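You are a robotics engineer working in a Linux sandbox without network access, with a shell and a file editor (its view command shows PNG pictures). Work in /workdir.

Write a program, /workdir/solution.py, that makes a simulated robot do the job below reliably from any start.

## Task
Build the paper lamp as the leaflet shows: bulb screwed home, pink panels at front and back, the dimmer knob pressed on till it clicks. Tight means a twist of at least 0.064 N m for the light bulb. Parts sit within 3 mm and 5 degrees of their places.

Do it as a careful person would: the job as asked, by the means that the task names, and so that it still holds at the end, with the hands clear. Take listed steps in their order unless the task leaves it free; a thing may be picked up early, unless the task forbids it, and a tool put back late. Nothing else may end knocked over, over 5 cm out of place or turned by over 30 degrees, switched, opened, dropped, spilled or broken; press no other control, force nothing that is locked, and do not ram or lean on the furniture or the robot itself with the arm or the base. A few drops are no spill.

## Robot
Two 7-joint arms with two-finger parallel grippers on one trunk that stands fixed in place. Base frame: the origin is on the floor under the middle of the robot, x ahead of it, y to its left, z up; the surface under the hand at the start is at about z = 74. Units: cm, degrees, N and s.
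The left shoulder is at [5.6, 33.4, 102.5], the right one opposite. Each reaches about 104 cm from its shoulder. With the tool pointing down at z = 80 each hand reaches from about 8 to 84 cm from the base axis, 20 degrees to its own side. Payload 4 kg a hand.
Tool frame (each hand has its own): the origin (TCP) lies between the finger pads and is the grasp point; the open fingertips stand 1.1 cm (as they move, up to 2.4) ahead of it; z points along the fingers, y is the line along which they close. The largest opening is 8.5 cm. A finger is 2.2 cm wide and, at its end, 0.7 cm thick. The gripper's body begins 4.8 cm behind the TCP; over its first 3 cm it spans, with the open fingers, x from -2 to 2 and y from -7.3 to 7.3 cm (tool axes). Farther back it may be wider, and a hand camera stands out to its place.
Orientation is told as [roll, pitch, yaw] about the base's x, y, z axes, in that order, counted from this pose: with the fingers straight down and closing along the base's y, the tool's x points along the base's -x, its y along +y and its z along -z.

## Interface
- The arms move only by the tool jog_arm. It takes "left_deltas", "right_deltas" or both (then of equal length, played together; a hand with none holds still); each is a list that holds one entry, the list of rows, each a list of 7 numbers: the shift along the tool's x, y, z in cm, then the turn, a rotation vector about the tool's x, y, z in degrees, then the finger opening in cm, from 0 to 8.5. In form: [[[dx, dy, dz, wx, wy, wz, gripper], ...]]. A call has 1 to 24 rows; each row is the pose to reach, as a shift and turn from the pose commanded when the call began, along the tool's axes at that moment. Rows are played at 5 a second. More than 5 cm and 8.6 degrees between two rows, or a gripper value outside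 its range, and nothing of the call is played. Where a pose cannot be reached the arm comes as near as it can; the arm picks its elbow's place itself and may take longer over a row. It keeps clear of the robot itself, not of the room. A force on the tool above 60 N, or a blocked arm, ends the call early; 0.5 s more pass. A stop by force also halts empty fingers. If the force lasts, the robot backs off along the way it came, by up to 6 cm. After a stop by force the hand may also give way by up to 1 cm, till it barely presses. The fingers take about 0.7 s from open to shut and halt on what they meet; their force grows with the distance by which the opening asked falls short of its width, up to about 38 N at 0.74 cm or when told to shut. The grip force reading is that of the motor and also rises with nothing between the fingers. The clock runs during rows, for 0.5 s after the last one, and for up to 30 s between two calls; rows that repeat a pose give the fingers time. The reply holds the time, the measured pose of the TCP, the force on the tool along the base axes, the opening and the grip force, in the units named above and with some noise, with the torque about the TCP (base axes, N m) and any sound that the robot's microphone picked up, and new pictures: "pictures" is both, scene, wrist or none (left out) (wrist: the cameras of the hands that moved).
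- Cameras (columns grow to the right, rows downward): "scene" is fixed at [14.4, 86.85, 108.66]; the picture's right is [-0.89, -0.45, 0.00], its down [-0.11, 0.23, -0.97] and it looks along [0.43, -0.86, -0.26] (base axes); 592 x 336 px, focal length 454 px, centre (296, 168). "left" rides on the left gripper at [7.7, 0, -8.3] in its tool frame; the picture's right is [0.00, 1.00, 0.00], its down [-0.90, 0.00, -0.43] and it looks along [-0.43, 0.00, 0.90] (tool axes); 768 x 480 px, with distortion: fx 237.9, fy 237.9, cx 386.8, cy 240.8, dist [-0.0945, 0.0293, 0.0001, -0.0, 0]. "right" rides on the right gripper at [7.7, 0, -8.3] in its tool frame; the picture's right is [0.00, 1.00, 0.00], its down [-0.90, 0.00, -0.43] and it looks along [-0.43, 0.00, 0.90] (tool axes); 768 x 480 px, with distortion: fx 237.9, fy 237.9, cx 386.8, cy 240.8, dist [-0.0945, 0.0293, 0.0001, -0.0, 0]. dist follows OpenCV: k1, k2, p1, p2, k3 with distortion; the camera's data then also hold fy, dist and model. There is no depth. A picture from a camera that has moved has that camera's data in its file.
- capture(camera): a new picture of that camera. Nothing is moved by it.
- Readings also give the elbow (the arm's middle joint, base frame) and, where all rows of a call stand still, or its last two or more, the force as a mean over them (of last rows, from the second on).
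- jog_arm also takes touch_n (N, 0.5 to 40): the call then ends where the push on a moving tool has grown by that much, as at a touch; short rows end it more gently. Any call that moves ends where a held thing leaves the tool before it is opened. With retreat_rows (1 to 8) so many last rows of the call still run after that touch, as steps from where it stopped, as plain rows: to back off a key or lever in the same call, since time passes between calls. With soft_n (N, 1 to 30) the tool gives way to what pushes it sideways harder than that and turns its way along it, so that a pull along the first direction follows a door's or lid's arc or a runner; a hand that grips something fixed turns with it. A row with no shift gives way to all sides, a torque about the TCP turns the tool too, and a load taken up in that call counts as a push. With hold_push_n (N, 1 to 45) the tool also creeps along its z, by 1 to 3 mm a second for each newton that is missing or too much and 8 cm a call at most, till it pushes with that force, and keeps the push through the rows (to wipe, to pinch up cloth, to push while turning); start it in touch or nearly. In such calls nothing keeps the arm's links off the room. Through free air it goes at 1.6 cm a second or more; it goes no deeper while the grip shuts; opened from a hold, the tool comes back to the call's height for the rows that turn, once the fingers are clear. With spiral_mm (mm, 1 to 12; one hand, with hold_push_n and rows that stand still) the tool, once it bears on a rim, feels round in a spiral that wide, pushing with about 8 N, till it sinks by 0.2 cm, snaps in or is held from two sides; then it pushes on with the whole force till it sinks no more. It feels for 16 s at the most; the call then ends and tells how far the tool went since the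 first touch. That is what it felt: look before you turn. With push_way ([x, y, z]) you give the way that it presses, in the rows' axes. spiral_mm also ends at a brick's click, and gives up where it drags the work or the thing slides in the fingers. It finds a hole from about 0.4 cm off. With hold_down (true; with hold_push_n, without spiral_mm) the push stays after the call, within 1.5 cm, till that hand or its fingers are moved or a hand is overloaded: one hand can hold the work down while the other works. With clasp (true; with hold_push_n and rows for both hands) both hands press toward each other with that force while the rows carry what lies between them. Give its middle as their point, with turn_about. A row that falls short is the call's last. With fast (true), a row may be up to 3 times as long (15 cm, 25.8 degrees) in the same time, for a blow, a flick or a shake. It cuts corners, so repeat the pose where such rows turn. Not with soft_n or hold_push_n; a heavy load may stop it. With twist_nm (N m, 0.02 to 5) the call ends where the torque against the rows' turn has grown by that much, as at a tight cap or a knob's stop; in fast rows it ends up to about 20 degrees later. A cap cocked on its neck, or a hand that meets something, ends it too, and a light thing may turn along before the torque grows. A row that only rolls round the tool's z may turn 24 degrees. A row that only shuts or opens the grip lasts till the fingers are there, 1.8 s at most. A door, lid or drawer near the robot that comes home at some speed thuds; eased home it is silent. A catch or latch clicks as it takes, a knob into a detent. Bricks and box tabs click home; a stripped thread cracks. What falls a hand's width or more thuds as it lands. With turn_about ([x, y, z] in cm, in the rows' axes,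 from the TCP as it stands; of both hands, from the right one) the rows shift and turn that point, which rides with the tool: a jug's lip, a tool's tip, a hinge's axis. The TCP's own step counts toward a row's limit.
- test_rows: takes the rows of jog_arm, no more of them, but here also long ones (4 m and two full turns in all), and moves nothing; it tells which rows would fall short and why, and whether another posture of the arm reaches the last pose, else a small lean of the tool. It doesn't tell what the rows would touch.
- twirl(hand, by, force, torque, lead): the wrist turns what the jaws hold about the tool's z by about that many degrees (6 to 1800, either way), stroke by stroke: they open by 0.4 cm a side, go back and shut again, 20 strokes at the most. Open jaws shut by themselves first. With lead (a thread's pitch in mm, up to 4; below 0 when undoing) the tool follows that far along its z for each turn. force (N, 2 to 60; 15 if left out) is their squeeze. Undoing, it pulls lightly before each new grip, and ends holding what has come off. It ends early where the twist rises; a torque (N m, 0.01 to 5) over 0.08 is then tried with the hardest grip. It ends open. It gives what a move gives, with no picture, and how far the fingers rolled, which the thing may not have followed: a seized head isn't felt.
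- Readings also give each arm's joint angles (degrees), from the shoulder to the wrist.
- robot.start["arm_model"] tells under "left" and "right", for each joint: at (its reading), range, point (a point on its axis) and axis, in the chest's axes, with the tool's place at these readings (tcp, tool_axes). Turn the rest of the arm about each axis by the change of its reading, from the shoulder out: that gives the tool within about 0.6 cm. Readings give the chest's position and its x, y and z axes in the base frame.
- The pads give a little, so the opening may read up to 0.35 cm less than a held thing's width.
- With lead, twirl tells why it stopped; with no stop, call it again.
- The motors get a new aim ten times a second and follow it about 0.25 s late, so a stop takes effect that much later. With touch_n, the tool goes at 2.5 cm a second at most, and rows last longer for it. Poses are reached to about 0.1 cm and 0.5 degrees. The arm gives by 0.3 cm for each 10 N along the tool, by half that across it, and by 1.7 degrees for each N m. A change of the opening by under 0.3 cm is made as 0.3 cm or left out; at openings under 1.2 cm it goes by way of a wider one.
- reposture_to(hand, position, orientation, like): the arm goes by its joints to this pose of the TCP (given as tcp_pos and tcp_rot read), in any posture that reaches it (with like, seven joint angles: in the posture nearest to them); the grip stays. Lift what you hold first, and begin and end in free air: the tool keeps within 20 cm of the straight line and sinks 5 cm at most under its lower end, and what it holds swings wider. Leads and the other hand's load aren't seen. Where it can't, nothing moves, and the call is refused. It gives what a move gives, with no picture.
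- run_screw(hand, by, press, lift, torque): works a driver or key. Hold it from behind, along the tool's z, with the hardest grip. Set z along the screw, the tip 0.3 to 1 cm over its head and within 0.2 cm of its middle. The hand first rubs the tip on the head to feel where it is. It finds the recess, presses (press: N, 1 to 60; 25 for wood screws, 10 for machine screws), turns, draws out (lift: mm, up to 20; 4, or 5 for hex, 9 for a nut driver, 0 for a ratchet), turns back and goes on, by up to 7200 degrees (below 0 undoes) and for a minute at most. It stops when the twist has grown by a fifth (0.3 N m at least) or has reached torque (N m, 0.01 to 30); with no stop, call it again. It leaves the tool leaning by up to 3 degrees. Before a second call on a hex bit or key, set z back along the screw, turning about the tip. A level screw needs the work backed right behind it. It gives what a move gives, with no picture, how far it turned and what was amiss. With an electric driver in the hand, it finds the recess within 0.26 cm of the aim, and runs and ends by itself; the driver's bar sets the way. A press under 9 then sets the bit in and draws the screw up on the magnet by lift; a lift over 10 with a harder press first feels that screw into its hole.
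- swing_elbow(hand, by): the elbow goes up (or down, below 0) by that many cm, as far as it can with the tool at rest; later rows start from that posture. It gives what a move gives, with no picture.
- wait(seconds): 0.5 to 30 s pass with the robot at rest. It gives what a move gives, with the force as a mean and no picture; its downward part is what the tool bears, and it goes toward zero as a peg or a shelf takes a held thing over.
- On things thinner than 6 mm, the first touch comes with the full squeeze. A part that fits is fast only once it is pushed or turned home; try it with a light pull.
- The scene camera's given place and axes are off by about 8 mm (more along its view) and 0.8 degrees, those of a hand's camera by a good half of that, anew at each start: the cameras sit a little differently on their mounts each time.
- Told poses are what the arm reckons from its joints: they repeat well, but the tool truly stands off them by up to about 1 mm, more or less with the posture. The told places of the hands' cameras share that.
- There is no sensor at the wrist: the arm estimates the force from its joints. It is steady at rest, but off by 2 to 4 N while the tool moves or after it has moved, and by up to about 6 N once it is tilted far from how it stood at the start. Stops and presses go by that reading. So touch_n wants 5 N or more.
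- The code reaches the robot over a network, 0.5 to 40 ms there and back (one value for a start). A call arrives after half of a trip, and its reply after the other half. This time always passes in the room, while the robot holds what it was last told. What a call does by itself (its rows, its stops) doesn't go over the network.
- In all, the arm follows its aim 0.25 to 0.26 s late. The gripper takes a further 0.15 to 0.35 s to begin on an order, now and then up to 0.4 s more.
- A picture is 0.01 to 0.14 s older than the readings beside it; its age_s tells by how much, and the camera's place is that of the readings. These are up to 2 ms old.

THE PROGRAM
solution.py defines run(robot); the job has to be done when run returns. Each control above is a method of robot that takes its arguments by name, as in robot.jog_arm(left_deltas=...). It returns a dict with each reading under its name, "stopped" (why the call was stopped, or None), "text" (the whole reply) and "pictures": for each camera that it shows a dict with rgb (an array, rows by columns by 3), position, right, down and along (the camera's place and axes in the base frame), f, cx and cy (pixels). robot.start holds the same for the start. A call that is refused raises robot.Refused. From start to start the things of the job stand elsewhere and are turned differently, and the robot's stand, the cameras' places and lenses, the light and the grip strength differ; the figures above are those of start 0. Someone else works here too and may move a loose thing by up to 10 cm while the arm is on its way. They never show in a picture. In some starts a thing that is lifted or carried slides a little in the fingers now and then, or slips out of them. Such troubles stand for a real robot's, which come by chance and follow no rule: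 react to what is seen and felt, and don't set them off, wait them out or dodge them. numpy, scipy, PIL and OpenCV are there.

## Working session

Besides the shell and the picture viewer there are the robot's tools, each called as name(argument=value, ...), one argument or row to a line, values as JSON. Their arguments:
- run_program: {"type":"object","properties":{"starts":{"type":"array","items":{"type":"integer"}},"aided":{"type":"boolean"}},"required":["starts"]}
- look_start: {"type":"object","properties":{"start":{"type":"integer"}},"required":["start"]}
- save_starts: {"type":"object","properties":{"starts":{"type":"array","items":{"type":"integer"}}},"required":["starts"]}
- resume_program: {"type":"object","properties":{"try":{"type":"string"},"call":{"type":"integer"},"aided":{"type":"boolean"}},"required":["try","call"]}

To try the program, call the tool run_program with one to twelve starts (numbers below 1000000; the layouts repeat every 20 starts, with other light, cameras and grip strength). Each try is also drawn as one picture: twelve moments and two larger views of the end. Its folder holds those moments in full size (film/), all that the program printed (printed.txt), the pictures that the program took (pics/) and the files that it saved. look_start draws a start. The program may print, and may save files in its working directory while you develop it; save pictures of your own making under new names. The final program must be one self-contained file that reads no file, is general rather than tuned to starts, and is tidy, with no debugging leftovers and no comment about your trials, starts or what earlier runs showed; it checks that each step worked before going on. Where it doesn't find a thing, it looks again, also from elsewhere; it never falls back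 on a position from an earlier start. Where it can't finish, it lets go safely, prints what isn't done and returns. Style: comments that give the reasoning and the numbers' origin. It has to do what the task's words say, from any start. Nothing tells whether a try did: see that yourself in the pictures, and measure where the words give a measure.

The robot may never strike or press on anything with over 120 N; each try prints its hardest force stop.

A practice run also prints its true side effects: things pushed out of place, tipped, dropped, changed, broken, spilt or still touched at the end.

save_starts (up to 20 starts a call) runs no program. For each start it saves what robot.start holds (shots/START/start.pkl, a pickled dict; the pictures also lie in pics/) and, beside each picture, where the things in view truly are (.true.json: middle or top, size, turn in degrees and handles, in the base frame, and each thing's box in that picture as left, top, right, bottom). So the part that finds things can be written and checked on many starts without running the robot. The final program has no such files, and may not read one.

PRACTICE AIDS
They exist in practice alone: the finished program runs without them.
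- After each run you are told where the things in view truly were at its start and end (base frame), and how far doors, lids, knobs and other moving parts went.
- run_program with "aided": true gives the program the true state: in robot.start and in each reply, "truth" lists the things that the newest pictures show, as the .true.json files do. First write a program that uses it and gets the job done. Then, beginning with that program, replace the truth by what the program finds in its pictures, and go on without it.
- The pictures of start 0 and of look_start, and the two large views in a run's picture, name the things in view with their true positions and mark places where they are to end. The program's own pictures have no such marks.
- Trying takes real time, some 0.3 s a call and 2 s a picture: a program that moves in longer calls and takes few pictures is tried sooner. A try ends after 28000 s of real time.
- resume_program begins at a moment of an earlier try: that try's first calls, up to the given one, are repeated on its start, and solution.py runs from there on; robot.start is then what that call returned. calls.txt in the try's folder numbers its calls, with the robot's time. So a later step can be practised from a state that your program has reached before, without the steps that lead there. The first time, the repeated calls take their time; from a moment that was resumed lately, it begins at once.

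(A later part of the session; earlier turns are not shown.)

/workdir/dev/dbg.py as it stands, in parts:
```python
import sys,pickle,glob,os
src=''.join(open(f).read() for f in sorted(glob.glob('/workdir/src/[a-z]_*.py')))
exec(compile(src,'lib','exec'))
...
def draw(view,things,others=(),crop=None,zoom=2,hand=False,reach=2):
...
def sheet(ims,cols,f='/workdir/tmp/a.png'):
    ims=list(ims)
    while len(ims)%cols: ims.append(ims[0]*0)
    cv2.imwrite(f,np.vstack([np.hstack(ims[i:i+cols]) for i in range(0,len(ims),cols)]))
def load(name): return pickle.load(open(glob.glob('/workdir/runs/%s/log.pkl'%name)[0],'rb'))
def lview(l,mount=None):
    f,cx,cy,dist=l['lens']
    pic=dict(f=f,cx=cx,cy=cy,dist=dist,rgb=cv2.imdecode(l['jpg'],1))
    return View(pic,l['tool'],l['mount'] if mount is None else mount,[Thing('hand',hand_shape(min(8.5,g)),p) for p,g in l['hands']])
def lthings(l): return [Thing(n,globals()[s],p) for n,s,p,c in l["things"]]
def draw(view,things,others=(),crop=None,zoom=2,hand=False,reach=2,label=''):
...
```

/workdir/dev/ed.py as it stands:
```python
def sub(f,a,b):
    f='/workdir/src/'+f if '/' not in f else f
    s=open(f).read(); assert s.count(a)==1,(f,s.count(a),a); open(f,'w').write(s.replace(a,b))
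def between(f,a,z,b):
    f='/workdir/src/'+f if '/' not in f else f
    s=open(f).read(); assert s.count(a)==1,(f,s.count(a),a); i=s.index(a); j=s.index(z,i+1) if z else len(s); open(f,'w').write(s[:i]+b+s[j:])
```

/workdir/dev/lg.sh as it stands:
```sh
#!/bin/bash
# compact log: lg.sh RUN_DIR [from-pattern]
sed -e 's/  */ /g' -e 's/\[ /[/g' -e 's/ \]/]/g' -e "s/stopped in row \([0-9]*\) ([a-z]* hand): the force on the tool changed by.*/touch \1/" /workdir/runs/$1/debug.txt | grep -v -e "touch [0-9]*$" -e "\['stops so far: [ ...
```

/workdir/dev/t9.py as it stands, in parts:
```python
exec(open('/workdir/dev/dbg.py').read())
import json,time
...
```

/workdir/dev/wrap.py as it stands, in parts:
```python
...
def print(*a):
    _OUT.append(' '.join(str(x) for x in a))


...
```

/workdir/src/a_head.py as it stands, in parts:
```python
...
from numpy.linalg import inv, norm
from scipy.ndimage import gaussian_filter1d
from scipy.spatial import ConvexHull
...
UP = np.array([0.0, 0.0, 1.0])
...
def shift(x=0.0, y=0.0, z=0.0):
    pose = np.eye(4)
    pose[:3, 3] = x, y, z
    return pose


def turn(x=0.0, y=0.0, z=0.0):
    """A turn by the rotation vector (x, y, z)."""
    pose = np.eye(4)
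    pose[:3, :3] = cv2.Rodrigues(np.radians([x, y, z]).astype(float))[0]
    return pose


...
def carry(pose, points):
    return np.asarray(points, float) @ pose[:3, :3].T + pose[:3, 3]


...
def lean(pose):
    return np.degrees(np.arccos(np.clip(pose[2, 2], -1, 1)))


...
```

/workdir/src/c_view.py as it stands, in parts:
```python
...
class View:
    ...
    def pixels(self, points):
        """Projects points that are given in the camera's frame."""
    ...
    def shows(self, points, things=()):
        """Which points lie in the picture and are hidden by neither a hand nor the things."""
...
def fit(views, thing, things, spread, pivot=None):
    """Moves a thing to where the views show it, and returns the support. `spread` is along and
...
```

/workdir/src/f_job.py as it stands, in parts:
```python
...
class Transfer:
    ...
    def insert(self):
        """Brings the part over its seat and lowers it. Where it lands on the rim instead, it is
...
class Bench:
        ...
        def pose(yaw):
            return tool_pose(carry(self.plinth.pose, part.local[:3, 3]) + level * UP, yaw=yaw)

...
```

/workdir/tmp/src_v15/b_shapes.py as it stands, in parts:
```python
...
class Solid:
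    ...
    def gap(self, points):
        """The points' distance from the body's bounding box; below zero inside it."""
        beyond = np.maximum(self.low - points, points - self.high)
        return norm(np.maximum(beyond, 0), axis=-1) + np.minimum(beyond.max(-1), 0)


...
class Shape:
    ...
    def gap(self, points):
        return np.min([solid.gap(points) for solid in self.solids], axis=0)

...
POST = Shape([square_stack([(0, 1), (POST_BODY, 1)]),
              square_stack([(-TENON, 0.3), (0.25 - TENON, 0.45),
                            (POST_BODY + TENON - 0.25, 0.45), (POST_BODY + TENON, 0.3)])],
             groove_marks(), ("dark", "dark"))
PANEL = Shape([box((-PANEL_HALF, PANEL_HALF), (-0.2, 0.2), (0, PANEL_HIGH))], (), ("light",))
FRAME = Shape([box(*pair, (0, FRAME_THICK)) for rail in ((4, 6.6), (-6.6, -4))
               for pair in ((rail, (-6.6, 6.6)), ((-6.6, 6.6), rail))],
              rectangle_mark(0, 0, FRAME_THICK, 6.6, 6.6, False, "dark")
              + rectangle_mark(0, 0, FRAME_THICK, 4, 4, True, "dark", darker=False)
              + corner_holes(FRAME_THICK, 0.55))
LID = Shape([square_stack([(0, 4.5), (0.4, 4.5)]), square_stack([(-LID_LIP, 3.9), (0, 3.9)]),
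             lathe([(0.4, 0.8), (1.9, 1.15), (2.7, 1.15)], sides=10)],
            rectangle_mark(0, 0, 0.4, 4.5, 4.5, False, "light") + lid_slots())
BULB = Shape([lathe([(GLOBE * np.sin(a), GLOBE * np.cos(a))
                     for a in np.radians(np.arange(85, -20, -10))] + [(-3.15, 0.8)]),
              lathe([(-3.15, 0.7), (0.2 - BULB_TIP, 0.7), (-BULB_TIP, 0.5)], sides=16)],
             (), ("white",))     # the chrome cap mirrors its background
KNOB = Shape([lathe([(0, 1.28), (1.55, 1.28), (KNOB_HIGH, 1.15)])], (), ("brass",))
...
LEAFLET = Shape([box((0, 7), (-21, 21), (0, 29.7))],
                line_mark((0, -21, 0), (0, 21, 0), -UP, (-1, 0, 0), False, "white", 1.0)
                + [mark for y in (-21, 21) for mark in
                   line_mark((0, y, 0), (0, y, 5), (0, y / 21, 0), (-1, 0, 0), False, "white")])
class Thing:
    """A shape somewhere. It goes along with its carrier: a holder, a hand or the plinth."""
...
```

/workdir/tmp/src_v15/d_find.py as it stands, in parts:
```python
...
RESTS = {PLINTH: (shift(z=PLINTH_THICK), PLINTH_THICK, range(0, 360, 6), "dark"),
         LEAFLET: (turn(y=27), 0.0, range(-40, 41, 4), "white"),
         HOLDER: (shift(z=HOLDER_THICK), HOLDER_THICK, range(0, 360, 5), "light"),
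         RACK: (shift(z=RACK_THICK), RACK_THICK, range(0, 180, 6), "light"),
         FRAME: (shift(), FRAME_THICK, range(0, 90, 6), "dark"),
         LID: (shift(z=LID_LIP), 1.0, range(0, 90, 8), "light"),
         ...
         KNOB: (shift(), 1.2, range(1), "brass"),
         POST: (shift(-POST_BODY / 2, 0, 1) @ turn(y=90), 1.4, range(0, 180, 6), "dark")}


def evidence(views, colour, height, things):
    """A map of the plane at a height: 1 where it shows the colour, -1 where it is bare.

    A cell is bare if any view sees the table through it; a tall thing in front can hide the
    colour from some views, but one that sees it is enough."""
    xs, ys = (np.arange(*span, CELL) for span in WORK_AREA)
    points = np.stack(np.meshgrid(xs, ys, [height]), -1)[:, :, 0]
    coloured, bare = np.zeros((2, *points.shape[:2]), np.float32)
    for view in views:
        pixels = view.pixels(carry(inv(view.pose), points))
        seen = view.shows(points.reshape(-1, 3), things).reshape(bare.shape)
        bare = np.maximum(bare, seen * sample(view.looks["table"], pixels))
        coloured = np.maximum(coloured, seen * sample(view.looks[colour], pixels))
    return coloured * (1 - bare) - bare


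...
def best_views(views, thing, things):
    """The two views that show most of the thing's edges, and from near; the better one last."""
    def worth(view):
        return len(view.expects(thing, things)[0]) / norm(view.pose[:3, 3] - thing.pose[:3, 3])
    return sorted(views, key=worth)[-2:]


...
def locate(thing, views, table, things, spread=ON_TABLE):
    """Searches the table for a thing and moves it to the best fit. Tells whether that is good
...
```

```bash
cd /workdir && cat > tmp/q.py <<'E'
exec(open('/workdir/dev/dbg.py').read())
for s in (100,101,103,104,106,108,110,113):
    L=load(f'017_start{s}');D=pickle.load(open(f'runs/017_start{s}/drops.pkl','rb'));o=[]
    prev=set()
    for d in D:
        key=d['name'].split()[-1]
        seen={(tuple(x['centre']),x['yaw'],x['tilt']) for l in L[d['first']:d['last']] for x in l['truth'] if key in x['name'] and 'holder' not in x['name']}
        org=carry(d['origin'],{'post':POST,'panel':PANEL,'knob':KNOB,'lid':LID,'bulb':BULB}[key].middle)
        new=[x for x in seen if x[2]>3 and not any(norm(np.subtract(x[0],p))<.3 for p in prev)] or [min(seen,key=lambda x:norm(x[0]-org))]
        prev|={x[0] for x in seen}
        o.append(key+' '+'/'.join('d%.0f z%.1f t%.0f'%(norm((x[0]-org)[:2]),x[0][2],x[2]) for x in new)+' v%d'%(d['last']-d['first']))
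    print(s,'; '.join(o))
print(L[-1]['truth'][0])
E
python3 tmp/q.py
```

```text
100 knob d6 z74.8 t0 v6; lid d4 z75.6 t0 v5; panel d13 z74.2 t90 v6; panel d0 z81.5 t0 v5; panel d0 z81.5 t4 v6; post d0 z83.2 t0 v6; post d13 z78.0 t84 v6
101 knob d3 z74.8 t0 v4; bulb d14 z75.4 t78 v5; panel d15 z74.2 t90 v6; panel d16 z78.6 t90 v5; panel d20 z75.9 t84 v5; post d2 z77.2 t90 v6; post d11 z76.6 t102 v6
103 knob d4 z74.8 t0 v5; lid d7 z75.6 t0 v5; bulb d6 z75.4 t78 v6; panel d19 z76.0 t87 v6; panel d19 z76.7 t75/d21 z75.9 t88 v6; panel d10 z76.8 t90 v5; post d5 z83.2 t0 v6; post d14 z75.0 t90 v6
104 knob d6 z75.3 t90 v5; bulb d13 z75.4 t78 v6; panel d0 z81.5 t2 v6; panel d0 z81.6 t0 v6; panel d11 z76.8 t90 v6; post d16 z75.0 t90 v6; post d5 z83.2 t0 v6
106 knob d2 z74.8 t0 v4; lid d5 z75.6 t0 v5; bulb d12 z75.4 t78 v6; panel d0 z81.5 t0 v5; panel d14 z77.2 t104 v5; panel d0 z81.5 t2 v5; post d13 z75.0 t90 v6; post d13 z75.0 t90 v6
108 knob d3 z74.8 t0 v4; lid d6 z76.3 t7 v4; bulb d6 z75.4 t78 v5; panel d0 z81.6 t1 v6; panel d5 z81.5 t4/d3 z82.9 t27 v6; panel d13 z74.2 t90 v6; post d13 z76.3 t100 v6; post d14 z75.0 t90 v6
110 knob d3 z74.8 t0 v5; lid d2 z75.6 t0 v5; bulb d10 z75.9 t97 v6; panel d0 z81.6 t0 v6; panel d16 z74.2 t90 v5; panel d15 z74.2 t90 v6; post d11 z77.1 t108 v6; post d13 z77.2 t90 v6
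113 knob d2 z74.8 t0 v4; lid d10 z76.4 t9 v5; bulb d3 z75.4 t78 v6; panel d8 z75.7 t103 v6; panel d18 z75.7 t98 v6; panel d22 z75.7 t91/d20 z76.0 t86 v6; post d11 z75.0 t90 v6; post d16 z76.2 t92 v6
{'name': 'grooved post', 'centre': [50.3, 23.0, 76.2], 'size': [2.0, 2.0, 17.2], 'yaw': 96.0, 'tilt': 92, 'foot_top_z': [74.9, 77.5]}
```

```bash
cd /workdir && for s in 106 108; do echo "## $s";  W=260 dev/lg.sh 017_start$s | grep -E "look [0-9]* left|short: left|reach" | sed -e 's/call [0-9]* t [0-9.]* //' -e 's/short: left hand would fall short: row[ 0-9,]*//' | cut -c1-120 | sed -n 6,44p; done;  cat runs/016*/debug.txt | grep " look " | sed -e 's/.* q \[//' -e 's/\].*//' | awk '{for(i=1;i<=7;i++){if(NR==1||$i<lo[i])lo[i]=$i; if(NR==1||$i>hi[i])hi[i]=$i}} END{for(i=1;i<=7;i++) printf "%d..%d  ", lo[i],hi[i]; print ""}'
```

```text
## 106
 look 10 left [40.1 36. 104.1 -0. 0.2 0.1] q [-65 30 -90 100 30 82 150] [78. 158.] elbow 139
 look 12 left [60. 28.1 104. 0.3 -10.2 0.2] q [-29 41 -70 74 44 81 143] [75. 151.] elbow 135
 look 16 left [37.5 -6.4 99.7 -40.2 0.2 44.8] q [-16 36 -72 110 13 28 83] [27. 99.] elbow 137
 look 20 left [46.2 27.4 84.8 15. 2. 97.1] q [1 35 -25 105 34 56 38] [65. 25.] elbow 137
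 look 21 left [46.2 27.4 81.3 15. 2.1 97.5] q [3 39 -23 107 36 51 34] [61. 21.] elbow 136
 look 22 left [40.4 44.5 105.7 -40. 0.1 224.7] q [-52 25 -15 87 -24 95 -4] [89. -21.] elbow 141
 look 23 left [37.3 35.8 108.7 -24.9 -24.6 314.9] q [-48 -7 -7 116 -38 73 -82] [59. -113.] elbow 144
 look 24 left [39. 33.9 104.4 -0.2 -5.2 135.1] q [-20 1 -18 106 0 68 47] [73. 18.] elbow 145
 look 25 left [40.6 21.3 104.5 24.8 -24.9 45.1] q [6 11 -49 110 45 75 64] [90. 51.] elbow 144
 look 29 left [53.4 11. 102.1 -40. -0. 179.9] q [-21 32 -37 88 -24 59 1] [56. -8.] elbow 138
 look 30 left [54.3 8. 104.8 -25. -24.8 45.1] q [-26 24 -63 101 21 34 93] [36. 86.] elbow 141
 look 37 left [54.4 -14.4 97.7 -39.7 0.4 90.] q [6 49 -49 73 4 44 53] [44. 59.] elbow 130
 look 44 left [46.6 -10. 102. -39.6 -0.3 179.9] q [7 31 -36 90 -21 42 -21] [40. -35.] elbow 139
 look 56 left [58.3 21.5 96.2 0. -0.1 96.6] q [-9 40 -40 73 26 75 52] [76. 50.] elbow 135
 look 57 left [58.1 21.5 92.9 0.1 -0.1 96.5] q [-9 42 -41 77 28 71 50] [72. 48.] elbow 134
 look 58 left [50.4 42.2 102.1 -40. -0.3 180.] q [-53 39 -35 76 -16 86 24] [84. 19.] elbow 136
 look 59 left [46.8 41.1 101.6 -24.8 -24.5 90.] q [-88 28 -72 109 -7 47 115] [47. 116.] elbow 140
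 look 61 left [51. 27.4 104.4 -0.3 -4.8 135.] q [-11 19 -26 86 9 72 30] [77. 13.] elbow 142
 look 62 left [47.4 17.7 103.6 24.9 -24.9 90.1] q [20 20 -32 99 47 75 22] [88. 12.] elbow 142
 look 64 left [58.8 16.2 96.5 -0.4 0.1 96.5] q [-5 45 -48 68 32 80 45] [78. 46.] elbow 133
 look 65 left [58.7 16.3 92.9 0.1 -0.1 96.4] q [-5 46 -46 72 33 74 43] [74. 45.] elbow 132
 look 66 left [51.2 37. 102.1 -40.1 0.2 179.8] q [-54 40 -46 80 -11 80 15] [79. 15.] elbow 135
 look 67 left [47.4 35.9 101.6 -24.7 -24.7 90.1] q [-86 32 -85 113 7 41 95] [41. 107.] elbow 138
 look 68 left [46.8 15.5 103.3 0.1 -42.4 0.1] q [-81 -5 -114 123 45 25 109] [60. 78.] elbow 144
 look 69 left [51.7 22.3 104.3 0. -4.7 134.8] q [-128 -31 -113 82 -30 80 60] [78. 7.] elbow 138
 look 70 left [48.1 12.6 103.7 24.7 -24.9 90.1] q [-92 -37 -108 91 -3 62 66] [91. 12.] elbow 136
 (row 12: joint 1, 7 at its end (1 is at the shoulder); short by 2.3 cm and 9.0 degrees; another posture of the arm reac
 (row 12: joint 1, 7 at its end (1 is at the shoulder); short by 2.3 cm and 9.0 degrees; another posture of the arm reac
 (row 12: joint 1, 7 at its end (1 is at the shoulder); short by 2.3 cm and 9.0 degrees; another posture of the arm reac
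 (row 12: joint 1, 7 at its end (1 is at the shoulder); short by 2.3 cm and 9.0 degrees; another posture of the arm reac
## 108
 look 10 left [40. 36. 104. -0. 0.4 0.1] q [-65 32 -93 100 32 83 147] [78. 157.] elbow 138
 look 12 left [60.1 28. 104. 0.4 -10. 0.1] q [-29 42 -72 74 46 82 142] [75. 152.] elbow 134
 look 16 left [33.3 -1.7 106.4 -40.1 -0.3 224.9] q [-15 8 -48 112 -39 47 -53] [37. -84.] elbow 144
 look 17 left [35. -6.8 103.7 -24.7 -24.5 0.1] q [3 16 -68 112 48 37 82] [46. 71.] elbow 143
 look 20 left [33.1 41.6 84.9 -15.9 25.4 212.2] q [-35 37 -18 106 4 67 -17] [70. -36.] elbow 136
 look 21 left [33. 41.5 81.4 -16.1 25.4 212.6] q [-34 41 -17 108 5 62 -17] [65. -37.] elbow 134
 look 22 left [31.7 52.2 103.9 -40.1 -0.3 270.2] q [-64 26 -10 89 -19 99 -34] [94. -54.] elbow 140
 look 23 left [28. 52.1 103.7 -24.6 -24.5 359.8] q [-67 7 7 112 -31 82 -95] [71. -123.] elbow 144
 look 24 left [29.9 48.4 105.3 0. -5.1 90.1] q [-46 -5 -9 111 -4 71 129] [74. 97.] elbow 144
 look 25 left [32.2 29.6 104. 39.9 0.1 90.1] q [-86 -27 -102 108 12 77 71] [104. 16.] elbow 140
 look 26 left [46.2 18.7 83.5 -47.9 2.9 266.9] q [-159 -59 -123 110 -77 99 -13] [39. -56.] elbow 124
 look 27 left [46.2 18.7 80. -48.1 1.5 267.9] q [-160 -62 -126 111 -80 97 -9] [34. -50.] elbow 122
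 look 28 left [38.7 35.2 99. -40.1 0.2 179.8] q [-174 -33 -117 106 -46 100 72] [68. 22.] elbow 138
 look 29 left [37.6 26.2 109. -24.8 -24.9 315.1] q [-109 -34 -48 120 -57 100 -68] [49. -139.] elbow 137
 look 30 left [38.4 23.4 109.7 -0. -4.7 135.] q [-88 -12 -88 96 -13 80 46] [84. 1.] elbow 143
 look 35 left [53.1 -2.3 99.5 -39.8 -0.3 134.9] q [-134 -40 -128 86 -72 82 67] [45. 25.] elbow 134
 (row 16: joint 1, 7 at its end (1 is at the shoulder); short by 1.7 cm and 6.0 degrees; another posture of the arm reac
 (row 16: joint 1, 7 at its end (1 is at the shoulder); short by 1.7 cm and 6.0 degrees; another posture of the arm reac
 (row 16: joint 1, 7 at its end (1 is at the shoulder); short by 1.7 cm and 6.0 degrees; another posture of the arm reac
 (row 16: joint 1, 7 at its end (1 is at the shoulder); short by 1.7 cm and 6.0 degrees; another posture of the arm reac
 (row 16: joint 1, 7 at its end (1 is at the shoulder); short by 1.7 cm and 6.0 degrees; another posture of the arm reac
 (row 16: joint 1, 7 at its end (1 is at the shoulder); short by 1.7 cm and 6.0 degrees; another posture of the arm reac
 (row 16: joint 1, 7 at its end (1 is at the shoulder); short by 1.7 cm and 6.0 degrees; another posture of the arm reac
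 (row 16: joint 1, 7 at its end (1 is at the shoulder); short by 1.7 cm and 6.0 degrees; another posture of the arm reac
 (row 16: joint 1, 7 at its end (1 is at the shoulder); short by 1.7 cm and 6.0 degrees; another posture of the arm reac
 (row 16: joint 1, 7 at its end (1 is at the shoulder); short by 1.7 cm and 6.0 degrees; another posture of the arm reac
 look 43 left [53.6 -7.2 99.5 -40.3 0. 134.9] q [-131 -43 -128 82 -75 80 61] [45. 20.] elbow 133
 (row 16: joint 1, 7 at its end (1 is at the shoulder); short by 1.5 cm and 5.0 degrees; another posture of the arm reac
 (row 16: joint 1, 7 at its end (1 is at the shoulder); short by 1.5 cm and 5.0 degrees; another posture of the arm reac
 (row 16: joint 1, 7 at its end (1 is at the shoulder); short by 1.5 cm and 5.0 degrees; another posture of the arm reac
 (row 16: joint 1, 7 at its end (1 is at the shoulder); short by 1.5 cm and 5.0 degrees; another posture of the arm reac
 (row 16: joint 1, 7 at its end (1 is at the shoulder); short by 1.5 cm and 5.0 degrees; another posture of the arm reac
 (row 16: joint 1, 7 at its end (1 is at the shoulder); short by 1.5 cm and 5.0 degrees; another posture of the arm reac
 (row 16: joint 1, 7 at its end (1 is at the shoulder); short by 1.5 cm and 5.0 degrees; another posture of the arm reac
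 (row 16: joint 1, 7 at its end (1 is at the shoulder); short by 1.5 cm and 5.0 degrees; another posture of the arm reac
 (row 16: joint 1, 7 at its end (1 is at the shoulder); short by 1.5 cm and 5.0 degrees; another posture of the arm reac
 (row 16: joint 1, 7 at its end (1 is at the shoulder); short by 1.5 cm and 5.0 degrees; another posture of the arm reac
 (row 16: joint 1, 7 at its end (1 is at the shoulder); short by 1.5 cm and 5.0 degrees; another posture of the arm reac
 (row 16: joint 1, 7 at its end (1 is at the shoulder); short by 1.5 cm and 5.0 degrees; another posture of the arm reac
-66..70  0..80  -93..36  41..130  -62..84  18..100  -124..161  
```

```bash
cd /workdir && cat > tmp/q.py <<'E'
exec(open('/workdir/dev/dbg.py').read())
ims=[]
def crop(s,k,i,size,zoom,key):
    L=load(f'017_start{s}');d=pickle.load(open(f'runs/017_start{s}/drops.pkl','rb'))[k];l=L[d['first']+i];v=lview(l)
    c=[x['centre'] for x in l['truth'] if key in x['name'] and 'holder' not in x['name'] and x['tilt']>20][0]
    p=v.pixels(carry(inv(v.pose),c)).astype(int)
    im=cv2.getRectSubPix(v.rgb[...,::-1].astype(np.uint8),(size,size),tuple(map(float,p)))
    return cv2.resize(im,(320,320),interpolation=cv2.INTER_CUBIC)
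for i in (0,1,2,4): ims.append(crop(104,0,i,50,1,'knob'))
for s,k,i in ((100,2,0),(101,3,2),(108,4,1),(103,3,1)): ims.append(crop(s,k,i,220,1,'panel'))
for s,k,i in ((100,6,0),(101,5,2),(110,6,1),(108,6,1)): ims.append(crop(s,k,i,220,1,'post'))
sheet(ims,4)
E
python3 tmp/q.py
```

```text
(no output)
```

View /workdir/tmp/a.png

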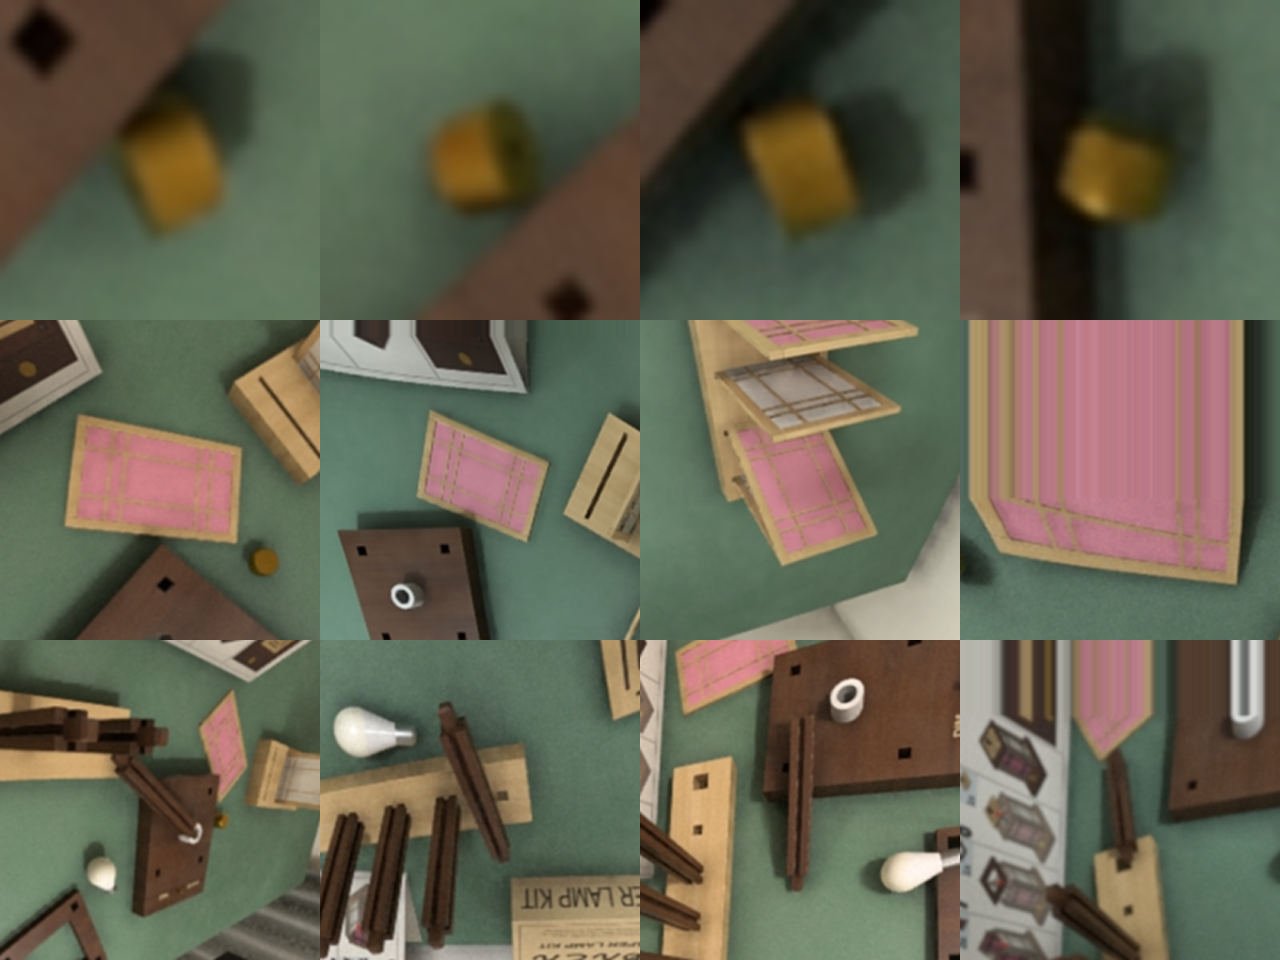

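```bash
cd /workdir && cat > tmp/e.py <<'E'
import sys;sys.path.insert(0,'/workdir/dev')
from ed import *
f='d_find.py'
open('/workdir/src/'+f,'a').write('''def fullness(shape, views, grid, things):
    """How much the views agree that the shape fills each of the points, from -1 to 1. Colour that
    a known thing behind could account for says little; the wrong colour in one view rules it out."""
    colours, votes, voters = COLOURS[shape], np.zeros(len(grid)), np.ones(len(grid))
    alike = [thing for thing in things if COLOURS[thing.shape] & colours]
    alive = np.arange(len(grid))
    for view in views:
        seen = alive[view.shows(grid[alive], things)]
        eye, pixels = view.pose[:3, 3], view.pixels(carry(inv(view.pose), grid[seen]))
        # Widened by two pixels, which the views can disagree by.
        like = cv2.dilate(np.max([view.looks[colour] for colour in colours], 0), np.ones((4, 4)))
        like = like[pixels[:, 1].round().astype(int), pixels[:, 0].round().astype(int)]
        unexplained = view.shows(eye + 3 * (grid[seen] - eye), alike)
        votes[seen] += np.where(like < 0.3, -4, np.where(unexplained, 1, 0.2))
        voters[seen] += 1
        alive = alive[votes[alive] > -5]
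    value = np.clip(votes / voters, -1, 1)
    for thing in things:
        value[alive[thing.shape.gap(carry(inv(thing.pose), grid[alive])) < 0]] = -1
    return value


def hunt(thing, views, spot, table, things):
    """Finds a fallen part near a spot, however it lies or leans. Poses are drawn at random and
    bettered until the part's edges lie in space that looks filled; the best are then fitted.
    Tells whether the part was found; if not, it stays where it was taken to be."""
    shape, rng, cell = thing.shape, np.random.default_rng(0), 0.5
    size, corner = (112, 112, 38), np.r_[spot[:2] - 56 * cell, table]
    grid = corner + cell * np.indices(size).reshape(3, -1).T
    value = fullness(shape, views, grid, [t for t in things if t is not thing])
    edges = np.vstack([solid.points for solid in shape.solids[:len(shape.outlined) or None]])
    edges = 0.95 * (rng.permutation(edges)[:80] - shape.middle)

    def score(places, turns):
        points = places[:, None] + edges @ turns.as_matrix().transpose(0, 2, 1)
        cells = np.moveaxis(points - corner, -1, 0) / cell
        return map_coordinates(value.reshape(size), cells, order=1, mode="grid-constant", cval=-1).mean(1)

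    weights = np.maximum(value, 1e-3) ** 3
    places = rng.choice(grid, 20000, p=weights / weights.sum())
    turns = Rotation.random(len(places), rng)
    scores = score(places, turns)
    for count, step in zip(np.geomspace(2000, 60, 70).astype(int), np.geomspace(1.5, 0.1, 70)):
        kept = np.argsort(-scores)[:count]
        places, turns, scores = places[kept], turns[kept], scores[kept]
        new_places = places + rng.normal(0, step, (count, 3))
        new_turns = Rotation.from_rotvec(rng.normal(0, step / shape.radius, (count, 3))) * turns
        new_scores = score(new_places, new_turns)
        better = new_scores > scores
        places[better], scores[better] = new_places[better], new_scores[better]
        turns = Rotation.from_quat(np.where(better[:, None], new_turns.as_quat(), turns.as_quat()))

    before, best = (thing.carrier, thing.local), (0.0, None)
    thing.carrier = None
    for index in np.argsort(-scores)[::6]:
        pivot = shift(*places[index]) @ turn(*turns[index].as_rotvec(degrees=True))
        thing.pose = pivot @ shift(*-shape.middle)
        support = fit(views, thing, things, (0.7, 0.7, 0.7, 10, 10, 10), pivot)
        best = max(best, (support, thing.pose, scores[index]), key=lambda entry: entry[0])
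    found = best[0] > 0.4
    thing.carrier, thing.local = (None, best[1]) if found else before
    return found, best[0], best[2], scores.max()


''')
sub(f,"def evidence(",'''COLOURS = {shape: {rest[3]} for shape, rest in RESTS.items()}
COLOURS |= {PANEL: {"light", "white", "pink"}, LEAFLET: {"dark", "light", "white", "brass"}}


def evidence(''')
sub(f,'range(0, 180, 6), "dark")}\n\n\n','range(0, 180, 6), "dark")}\n')
sub('a_head.py',"import gaussian_filter1d","import gaussian_filter1d, map_coordinates")
E
python3 tmp/e.py; cat > dev/h1.py <<'E'
exec(open('/workdir/dev/dbg.py').read())
import time
SH={'post':POST,'panel':PANEL,'knob':KNOB,'lid':LID,'bulb':BULB}
for s in eval(sys.argv[1]):
    L=load(f'017_start{s}');D=pickle.load(open(f'runs/017_start{s}/drops.pkl','rb'));fallen=[];prev=[];ims=[]
    for k,d in enumerate(D):
        key=d['name'].split()[-1];ls=L[d['first']:d['last']]
        seen={(tuple(x['centre']),x['yaw'],x['tilt']) for l in ls for x in l['truth'] if key in x['name'] and 'holder' not in x['name']}
        V=[lview(l) for l in ls];T=lthings(ls[0])+fallen
        t=Thing(key,SH[key],d['origin']);t0=time.time()
        r=hunt(t,V,d['at'][:3,3],d['table'],T+[t])
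        c=carry(t.pose,t.shape.middle);x=min(seen,key=lambda x:norm(x[0]-c)) if seen else ((0,0,0),0,0)
        known=min([norm(carry(o.pose,o.shape.middle)-x[0]) for o in T if o.shape is t.shape]+[99])
        print(s,k,key,'%d sup %.2f score %.2f %.2f'%r,'err %.2f'%norm(x[0]-c),'tilt %.0f true %.0f'%(lean(t.pose),x[2]),'z %.1f'%x[0][2],'KNOWN' if known<1 else '','%.0fs'%(time.time()-t0),flush=True)
        if r[0]: fallen.append(t)
        v=best_views(V,t,T)[-1];ims.append(draw(v,[t],T,crop=(320,320),zoom=2 if key in('knob','bulb','lid') else 1.5,label=f'{s} {k} {r[1]:.2f}'))
    pickle.dump(ims,open(f'tmp/h{s}.pkl','wb'))
E
(python3 dev/h1.py "100,101" > tmp/p0.txt 2>&1 & python3 dev/h1.py "104,108" > tmp/p1.txt 2>&1; wait); cat tmp/p0.txt tmp/p1.txt
```

```text
100 0 knob 1 sup 0.68 score 0.62 0.64 err 0.14 tilt 78 true 0 z 74.8  21s
100 1 lid 0 sup 0.20 score 0.68 0.70 err 4.09 tilt 0 true 0 z 75.6  22s
Traceback (most recent call last):
  File "/workdir/dev/h1.py", line 11, in <module>
    r=hunt(t,V,d['at'][:3,3],d['table'],T+[t])
  File "lib", line 719, in hunt
IndexError: tuple index out of range
104 0 knob 1 sup 0.84 score 0.63 0.66 err 0.04 tilt 88 true 90 z 75.3  19s
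104 1 bulb 1 sup 0.94 score 0.79 0.83 err 0.03 tilt 74 true 78 z 75.4  24s
Traceback (most recent call last):
  File "/workdir/dev/h1.py", line 11, in <module>
    r=hunt(t,V,d['at'][:3,3],d['table'],T+[t])
  File "lib", line 719, in hunt
IndexError: tuple index out of range
```

```bash
cd /workdir && cat > tmp/e.py <<'E'
import sys;sys.path.insert(0,'/workdir/dev')
from ed import *
f='d_find.py'
sub(f,"    turns = Rotation.random(len(places), rng)\n",'''    # Flat parts and the bulb come to lie nearly as they do on the table.
    tumble = 0.1 if shape in (FRAME, LID, BULB) else 2.0
    rest = RESTS[shape][0] if shape is BULB else np.eye(4)
    turns = (Rotation.from_rotvec(rng.uniform(0, 2 * np.pi, (len(places), 1)) * UP)
             * Rotation.from_rotvec(rng.normal(0, tumble, places.shape))
             * Rotation.from_matrix(rest[:3, :3]))
''')
sub(f,"(thing.carrier, thing.local), (0.0, None)\n    thing.carrier = None\n    for index","(thing.carrier, thing.local), (0.0, None, 0)\n    thing.carrier = None\n    for index")
sub(f,"COLOURS |= {PANEL:",'COLOURS |= {LID: {"light", "dark"}, PANEL:')
sub('/workdir/dev/h1.py',"        r=hunt(","        u=Thing(key,SH[key],d['origin']);lo=key!='panel' and locate(u,V,d['table'],T+[u]);r=hunt(")
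sub('/workdir/dev/h1.py',"'KNOWN' if","'locate %.1f'%norm(carry(u.pose,u.shape.middle)-x[0]) if lo else '','KNOWN' if")
E
python3 tmp/e.py; (python3 dev/h1.py "100,101" > tmp/p0.txt 2>&1 & python3 dev/h1.py "104,108" > tmp/p1.txt 2>&1; wait); cat tmp/p0.txt tmp/p1.txt
```

```text
100 0 knob 1 sup 0.68 score 0.61 0.63 err 0.16 tilt 79 true 0 z 74.8 locate 0.2  26s
100 1 lid 0 sup 0.13 score 0.70 0.78 err 4.09 tilt 0 true 0 z 75.6 locate 0.1  36s
100 2 panel 0 sup 0.00 score 0.00 0.67 err 5.12 tilt 0 true 2 z 81.5  KNOWN 33s
100 3 panel 0 sup 0.03 score 0.74 0.75 err 0.04 tilt 0 true 0 z 81.5   26s
100 4 panel 0 sup 0.00 score 0.00 0.71 err 0.41 tilt 0 true 4 z 81.5   25s
100 5 post 1 sup 0.91 score 0.26 0.31 err 0.10 tilt 0 true 0 z 83.2   28s
100 6 post 0 sup 0.16 score 0.51 0.55 err 5.27 tilt 0 true 0 z 83.2  KNOWN 30s
101 0 knob 1 sup 0.82 score 0.54 0.60 err 0.11 tilt 77 true 0 z 74.8 locate 0.1  19s
101 1 bulb 1 sup 0.92 score 0.81 0.81 err 0.14 tilt 73 true 78 z 75.4 locate 0.1  29s
101 2 panel 0 sup 0.00 score 0.00 0.78 err 5.01 tilt 0 true 2 z 81.5  KNOWN 28s
101 3 panel 0 sup 0.00 score 0.00 0.67 err 4.67 tilt 0 true 2 z 81.5  KNOWN 28s
101 4 panel 0 sup 0.00 score 0.00 0.67 err 9.60 tilt 0 true 2 z 81.5  KNOWN 29s
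101 5 post 1 sup 0.86 score 0.65 0.74 err 0.05 tilt 90 true 90 z 77.2   28s
101 6 post 1 sup 0.81 score 0.75 0.79 err 0.13 tilt 78 true 102 z 76.6 locate 2.2  31s
104 0 knob 1 sup 0.83 score 0.64 0.65 err 0.04 tilt 88 true 90 z 75.3 locate 0.7  23s
104 1 bulb 1 sup 0.95 score 0.81 0.83 err 0.04 tilt 74 true 78 z 75.4 locate 0.1  28s
104 2 panel 0 sup 0.00 score 0.00 0.69 err 0.21 tilt 0 true 2 z 81.5   30s
104 3 panel 0 sup 0.00 score 0.00 0.77 err 0.22 tilt 0 true 0 z 81.6   32s
104 4 panel 1 sup 0.92 score 0.70 0.82 err 0.07 tilt 90 true 90 z 76.8   30s
104 5 post 1 sup 0.77 score 0.63 0.69 err 0.12 tilt 90 true 90 z 75.0 locate 0.1  30s
104 6 post 0 sup 0.26 score 0.53 0.59 err 5.14 tilt 0 true 0 z 83.2  KNOWN 30s
108 0 knob 1 sup 0.79 score 0.52 0.58 err 0.06 tilt 71 true 0 z 74.8 locate 0.1  18s
108 1 lid 0 sup 0.03 score 0.74 0.76 err 6.09 tilt 0 true 7 z 76.3 locate 0.7  30s
108 2 bulb 1 sup 0.98 score 0.80 0.81 err 0.09 tilt 75 true 78 z 75.4 locate 0.1  26s
108 3 panel 0 sup 0.00 score 0.00 0.78 err 0.23 tilt 0 true 1 z 81.6   28s
108 4 panel 0 sup 0.00 score 0.00 0.78 err 3.03 tilt 0 true 27 z 82.9   30s
108 5 panel 0 sup 0.00 score 0.00 0.78 err 5.00 tilt 0 true 0 z 81.5   28s
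108 6 post 1 sup 0.81 score 0.67 0.70 err 0.04 tilt 80 true 100 z 76.3 locate 1.4  31s
108 7 post 1 sup 0.79 score 0.46 0.53 err 0.08 tilt 89 true 90 z 75.0 locate 0.1  14s
```

```bash
cd /workdir && cat > tmp/q.py <<'E'
exec(open('/workdir/dev/dbg.py').read())
import time
SH={'post':POST,'panel':PANEL,'knob':KNOB,'lid':LID,'bulb':BULB}
ims=[]
for s,k in ((100,1),(100,2),(108,4),(100,6)):
    L=load(f'017_start{s}');d=pickle.load(open(f'runs/017_start{s}/drops.pkl','rb'))[k]
    key=d['name'].split()[-1];ls=L[d['first']:d['last']];V=[lview(l) for l in ls];T=lthings(ls[0])
    size, corner = (112, 112, 38), np.r_[d['at'][:2,3] - 28, d['table']]
    grid = corner + .5 * np.indices(size).reshape(3, -1).T
    t0=time.time();v=fullness(SH[key],V,grid,T).reshape(size);print(time.time()-t0,corner)
    for im in (v.max(2),v[:,:,1],v[:,:,12]):
        im=cv2.applyColorMap(((im+1)*127).astype(np.uint8),cv2.COLORMAP_JET)[::-1,::-1]
        ims.append(cv2.resize(im,None,fx=2.5,fy=2.5,interpolation=cv2.INTER_NEAREST))
sheet([ims[i+3*j] for i in range(3) for j in range(4)],4)
E
python3 tmp/q.py
```

```text
8.980322360992432 [17.57 10.57 73.91]
10.08461856842041 [ 36.75 -57.76  73.91]
8.58975100517273 [ 30.78 -59.62  73.9 ]
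6.400261402130127 [ 41.45 -13.22  73.91]
```

View /workdir/tmp/a.png

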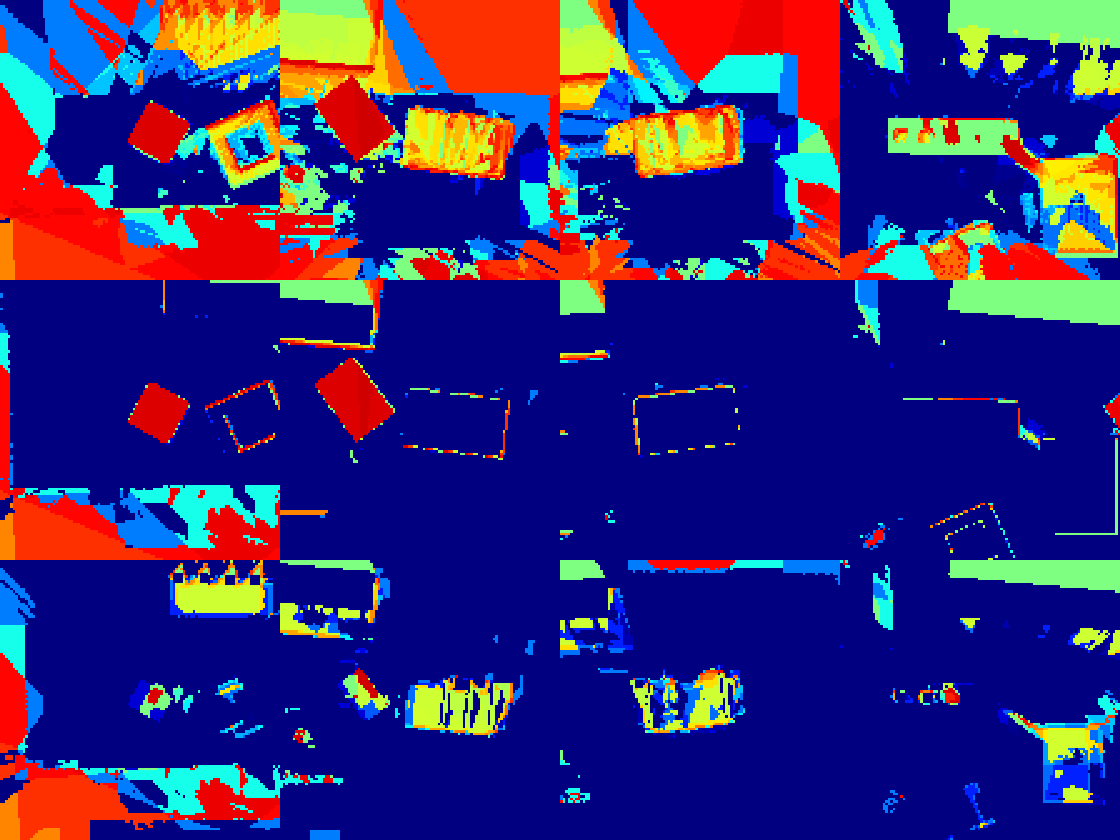

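```bash
cd /workdir && cat > tmp/e.py <<'E'
import sys;sys.path.insert(0,'/workdir/dev')
from ed import *
f='d_find.py'
between(f,"        seen = alive[view.shows(grid","        voters[seen]",'''        seen = alive[view.shows(grid[alive], things)]
        eye = view.pose[:3, 3]
        column, row = view.pixels(carry(inv(view.pose), grid[seen])).round().astype(int).T
        # Widened by two pixels, which the views can disagree by.
        like = cv2.dilate(np.max([view.looks[colour] for colour in colours], 0), np.ones((4, 4)))
        green = cv2.erode((view.looks["table"] > 0.5).astype(np.uint8), np.ones((9, 9)))
        table = cv2.fillConvexPoly(0 * green, cv2.convexHull(cv2.findNonZero(green)), 1)
        unexplained = view.shows(eye + 3 * (grid[seen] - eye), alike)
        votes[seen] += np.where(like[row, column] < 0.3, -4,
                                table[row, column] * np.where(unexplained, 1, 0.2))
''')
sub('/workdir/dev/h1.py',"        if r[0]: fallen.append(t)","        if r[0]: fallen.append(t)\n        elif lo: fallen.append(u)")
E
python3 tmp/e.py; (python3 dev/h1.py "100,101" > tmp/p0.txt 2>&1 & python3 dev/h1.py "104,108" > tmp/p1.txt 2>&1; wait); cat tmp/p0.txt tmp/p1.txt
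```

```text
100 0 knob 1 sup 0.69 score 0.58 0.63 err 0.16 tilt 78 true 0 z 74.8 locate 0.2  23s
100 1 lid 1 sup 0.87 score 0.82 0.82 err 0.12 tilt 0 true 0 z 75.6 locate 0.1  34s
100 2 panel 1 sup 0.87 score 0.81 0.81 err 0.06 tilt 89 true 90 z 74.2   30s
100 3 panel 1 sup 0.43 score 0.28 0.28 err 5.10 tilt 91 true 0 z 81.5  KNOWN 29s
100 4 panel 0 sup 0.35 score 0.17 0.26 err 0.41 tilt 0 true 4 z 81.5   33s
100 5 post 1 sup 0.91 score 0.27 0.31 err 0.11 tilt 0 true 0 z 83.2   29s
100 6 post 1 sup 0.64 score 0.43 0.43 err 0.17 tilt 98 true 84 z 78.0   31s
101 0 knob 1 sup 0.82 score 0.54 0.60 err 0.11 tilt 77 true 0 z 74.8 locate 0.1  18s
101 1 bulb 1 sup 0.91 score 0.80 0.82 err 0.14 tilt 73 true 78 z 75.4 locate 0.1  26s
101 2 panel 1 sup 0.87 score 0.40 0.78 err 0.09 tilt 89 true 90 z 74.2   30s
101 3 panel 1 sup 0.71 score 0.52 0.71 err 0.09 tilt 90 true 90 z 78.6   30s
101 4 panel 1 sup 0.96 score 0.42 0.74 err 0.05 tilt 84 true 84 z 75.9   27s
101 5 post 1 sup 0.86 score 0.68 0.73 err 0.05 tilt 90 true 90 z 77.2   31s
101 6 post 1 sup 0.81 score 0.72 0.78 err 0.13 tilt 78 true 102 z 76.6 locate 2.2  30s
104 0 knob 1 sup 0.83 score 0.64 0.65 err 0.04 tilt 88 true 90 z 75.3 locate 0.7  22s
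104 1 bulb 1 sup 0.94 score 0.82 0.83 err 0.03 tilt 74 true 78 z 75.4 locate 0.1  31s
104 2 panel 0 sup 0.36 score 0.16 0.24 err 0.21 tilt 0 true 2 z 81.5   30s
104 3 panel 0 sup 0.31 score 0.17 0.25 err 0.22 tilt 0 true 0 z 81.6   32s
104 4 panel 1 sup 0.92 score 0.82 0.82 err 0.07 tilt 90 true 90 z 76.8   33s
104 5 post 1 sup 0.77 score 0.65 0.71 err 0.07 tilt 90 true 90 z 75.0 locate 0.1  28s
104 6 post 1 sup 0.80 score 0.50 0.54 err 0.10 tilt 180 true 0 z 82.6   31s
108 0 knob 1 sup 0.79 score 0.52 0.58 err 0.06 tilt 71 true 0 z 74.8 locate 0.1  18s
108 1 lid 1 sup 0.95 score 0.71 0.74 err 0.05 tilt 7 true 7 z 76.3 locate 0.7  27s
108 2 bulb 1 sup 0.98 score 0.81 0.81 err 0.09 tilt 75 true 78 z 75.4 locate 0.1  28s
108 3 panel 0 sup 0.00 score 0.00 0.27 err 0.23 tilt 0 true 1 z 81.6   29s
108 4 panel 0 sup 0.00 score 0.00 0.29 err 3.03 tilt 0 true 27 z 82.9   30s
108 5 panel 1 sup 0.90 score 0.70 0.79 err 0.08 tilt 89 true 90 z 74.2   30s
108 6 post 1 sup 0.81 score 0.67 0.71 err 0.04 tilt 100 true 100 z 76.3 locate 1.4  28s
108 7 post 1 sup 0.79 score 0.46 0.52 err 0.08 tilt 89 true 90 z 75.0 locate 0.1  14s
```

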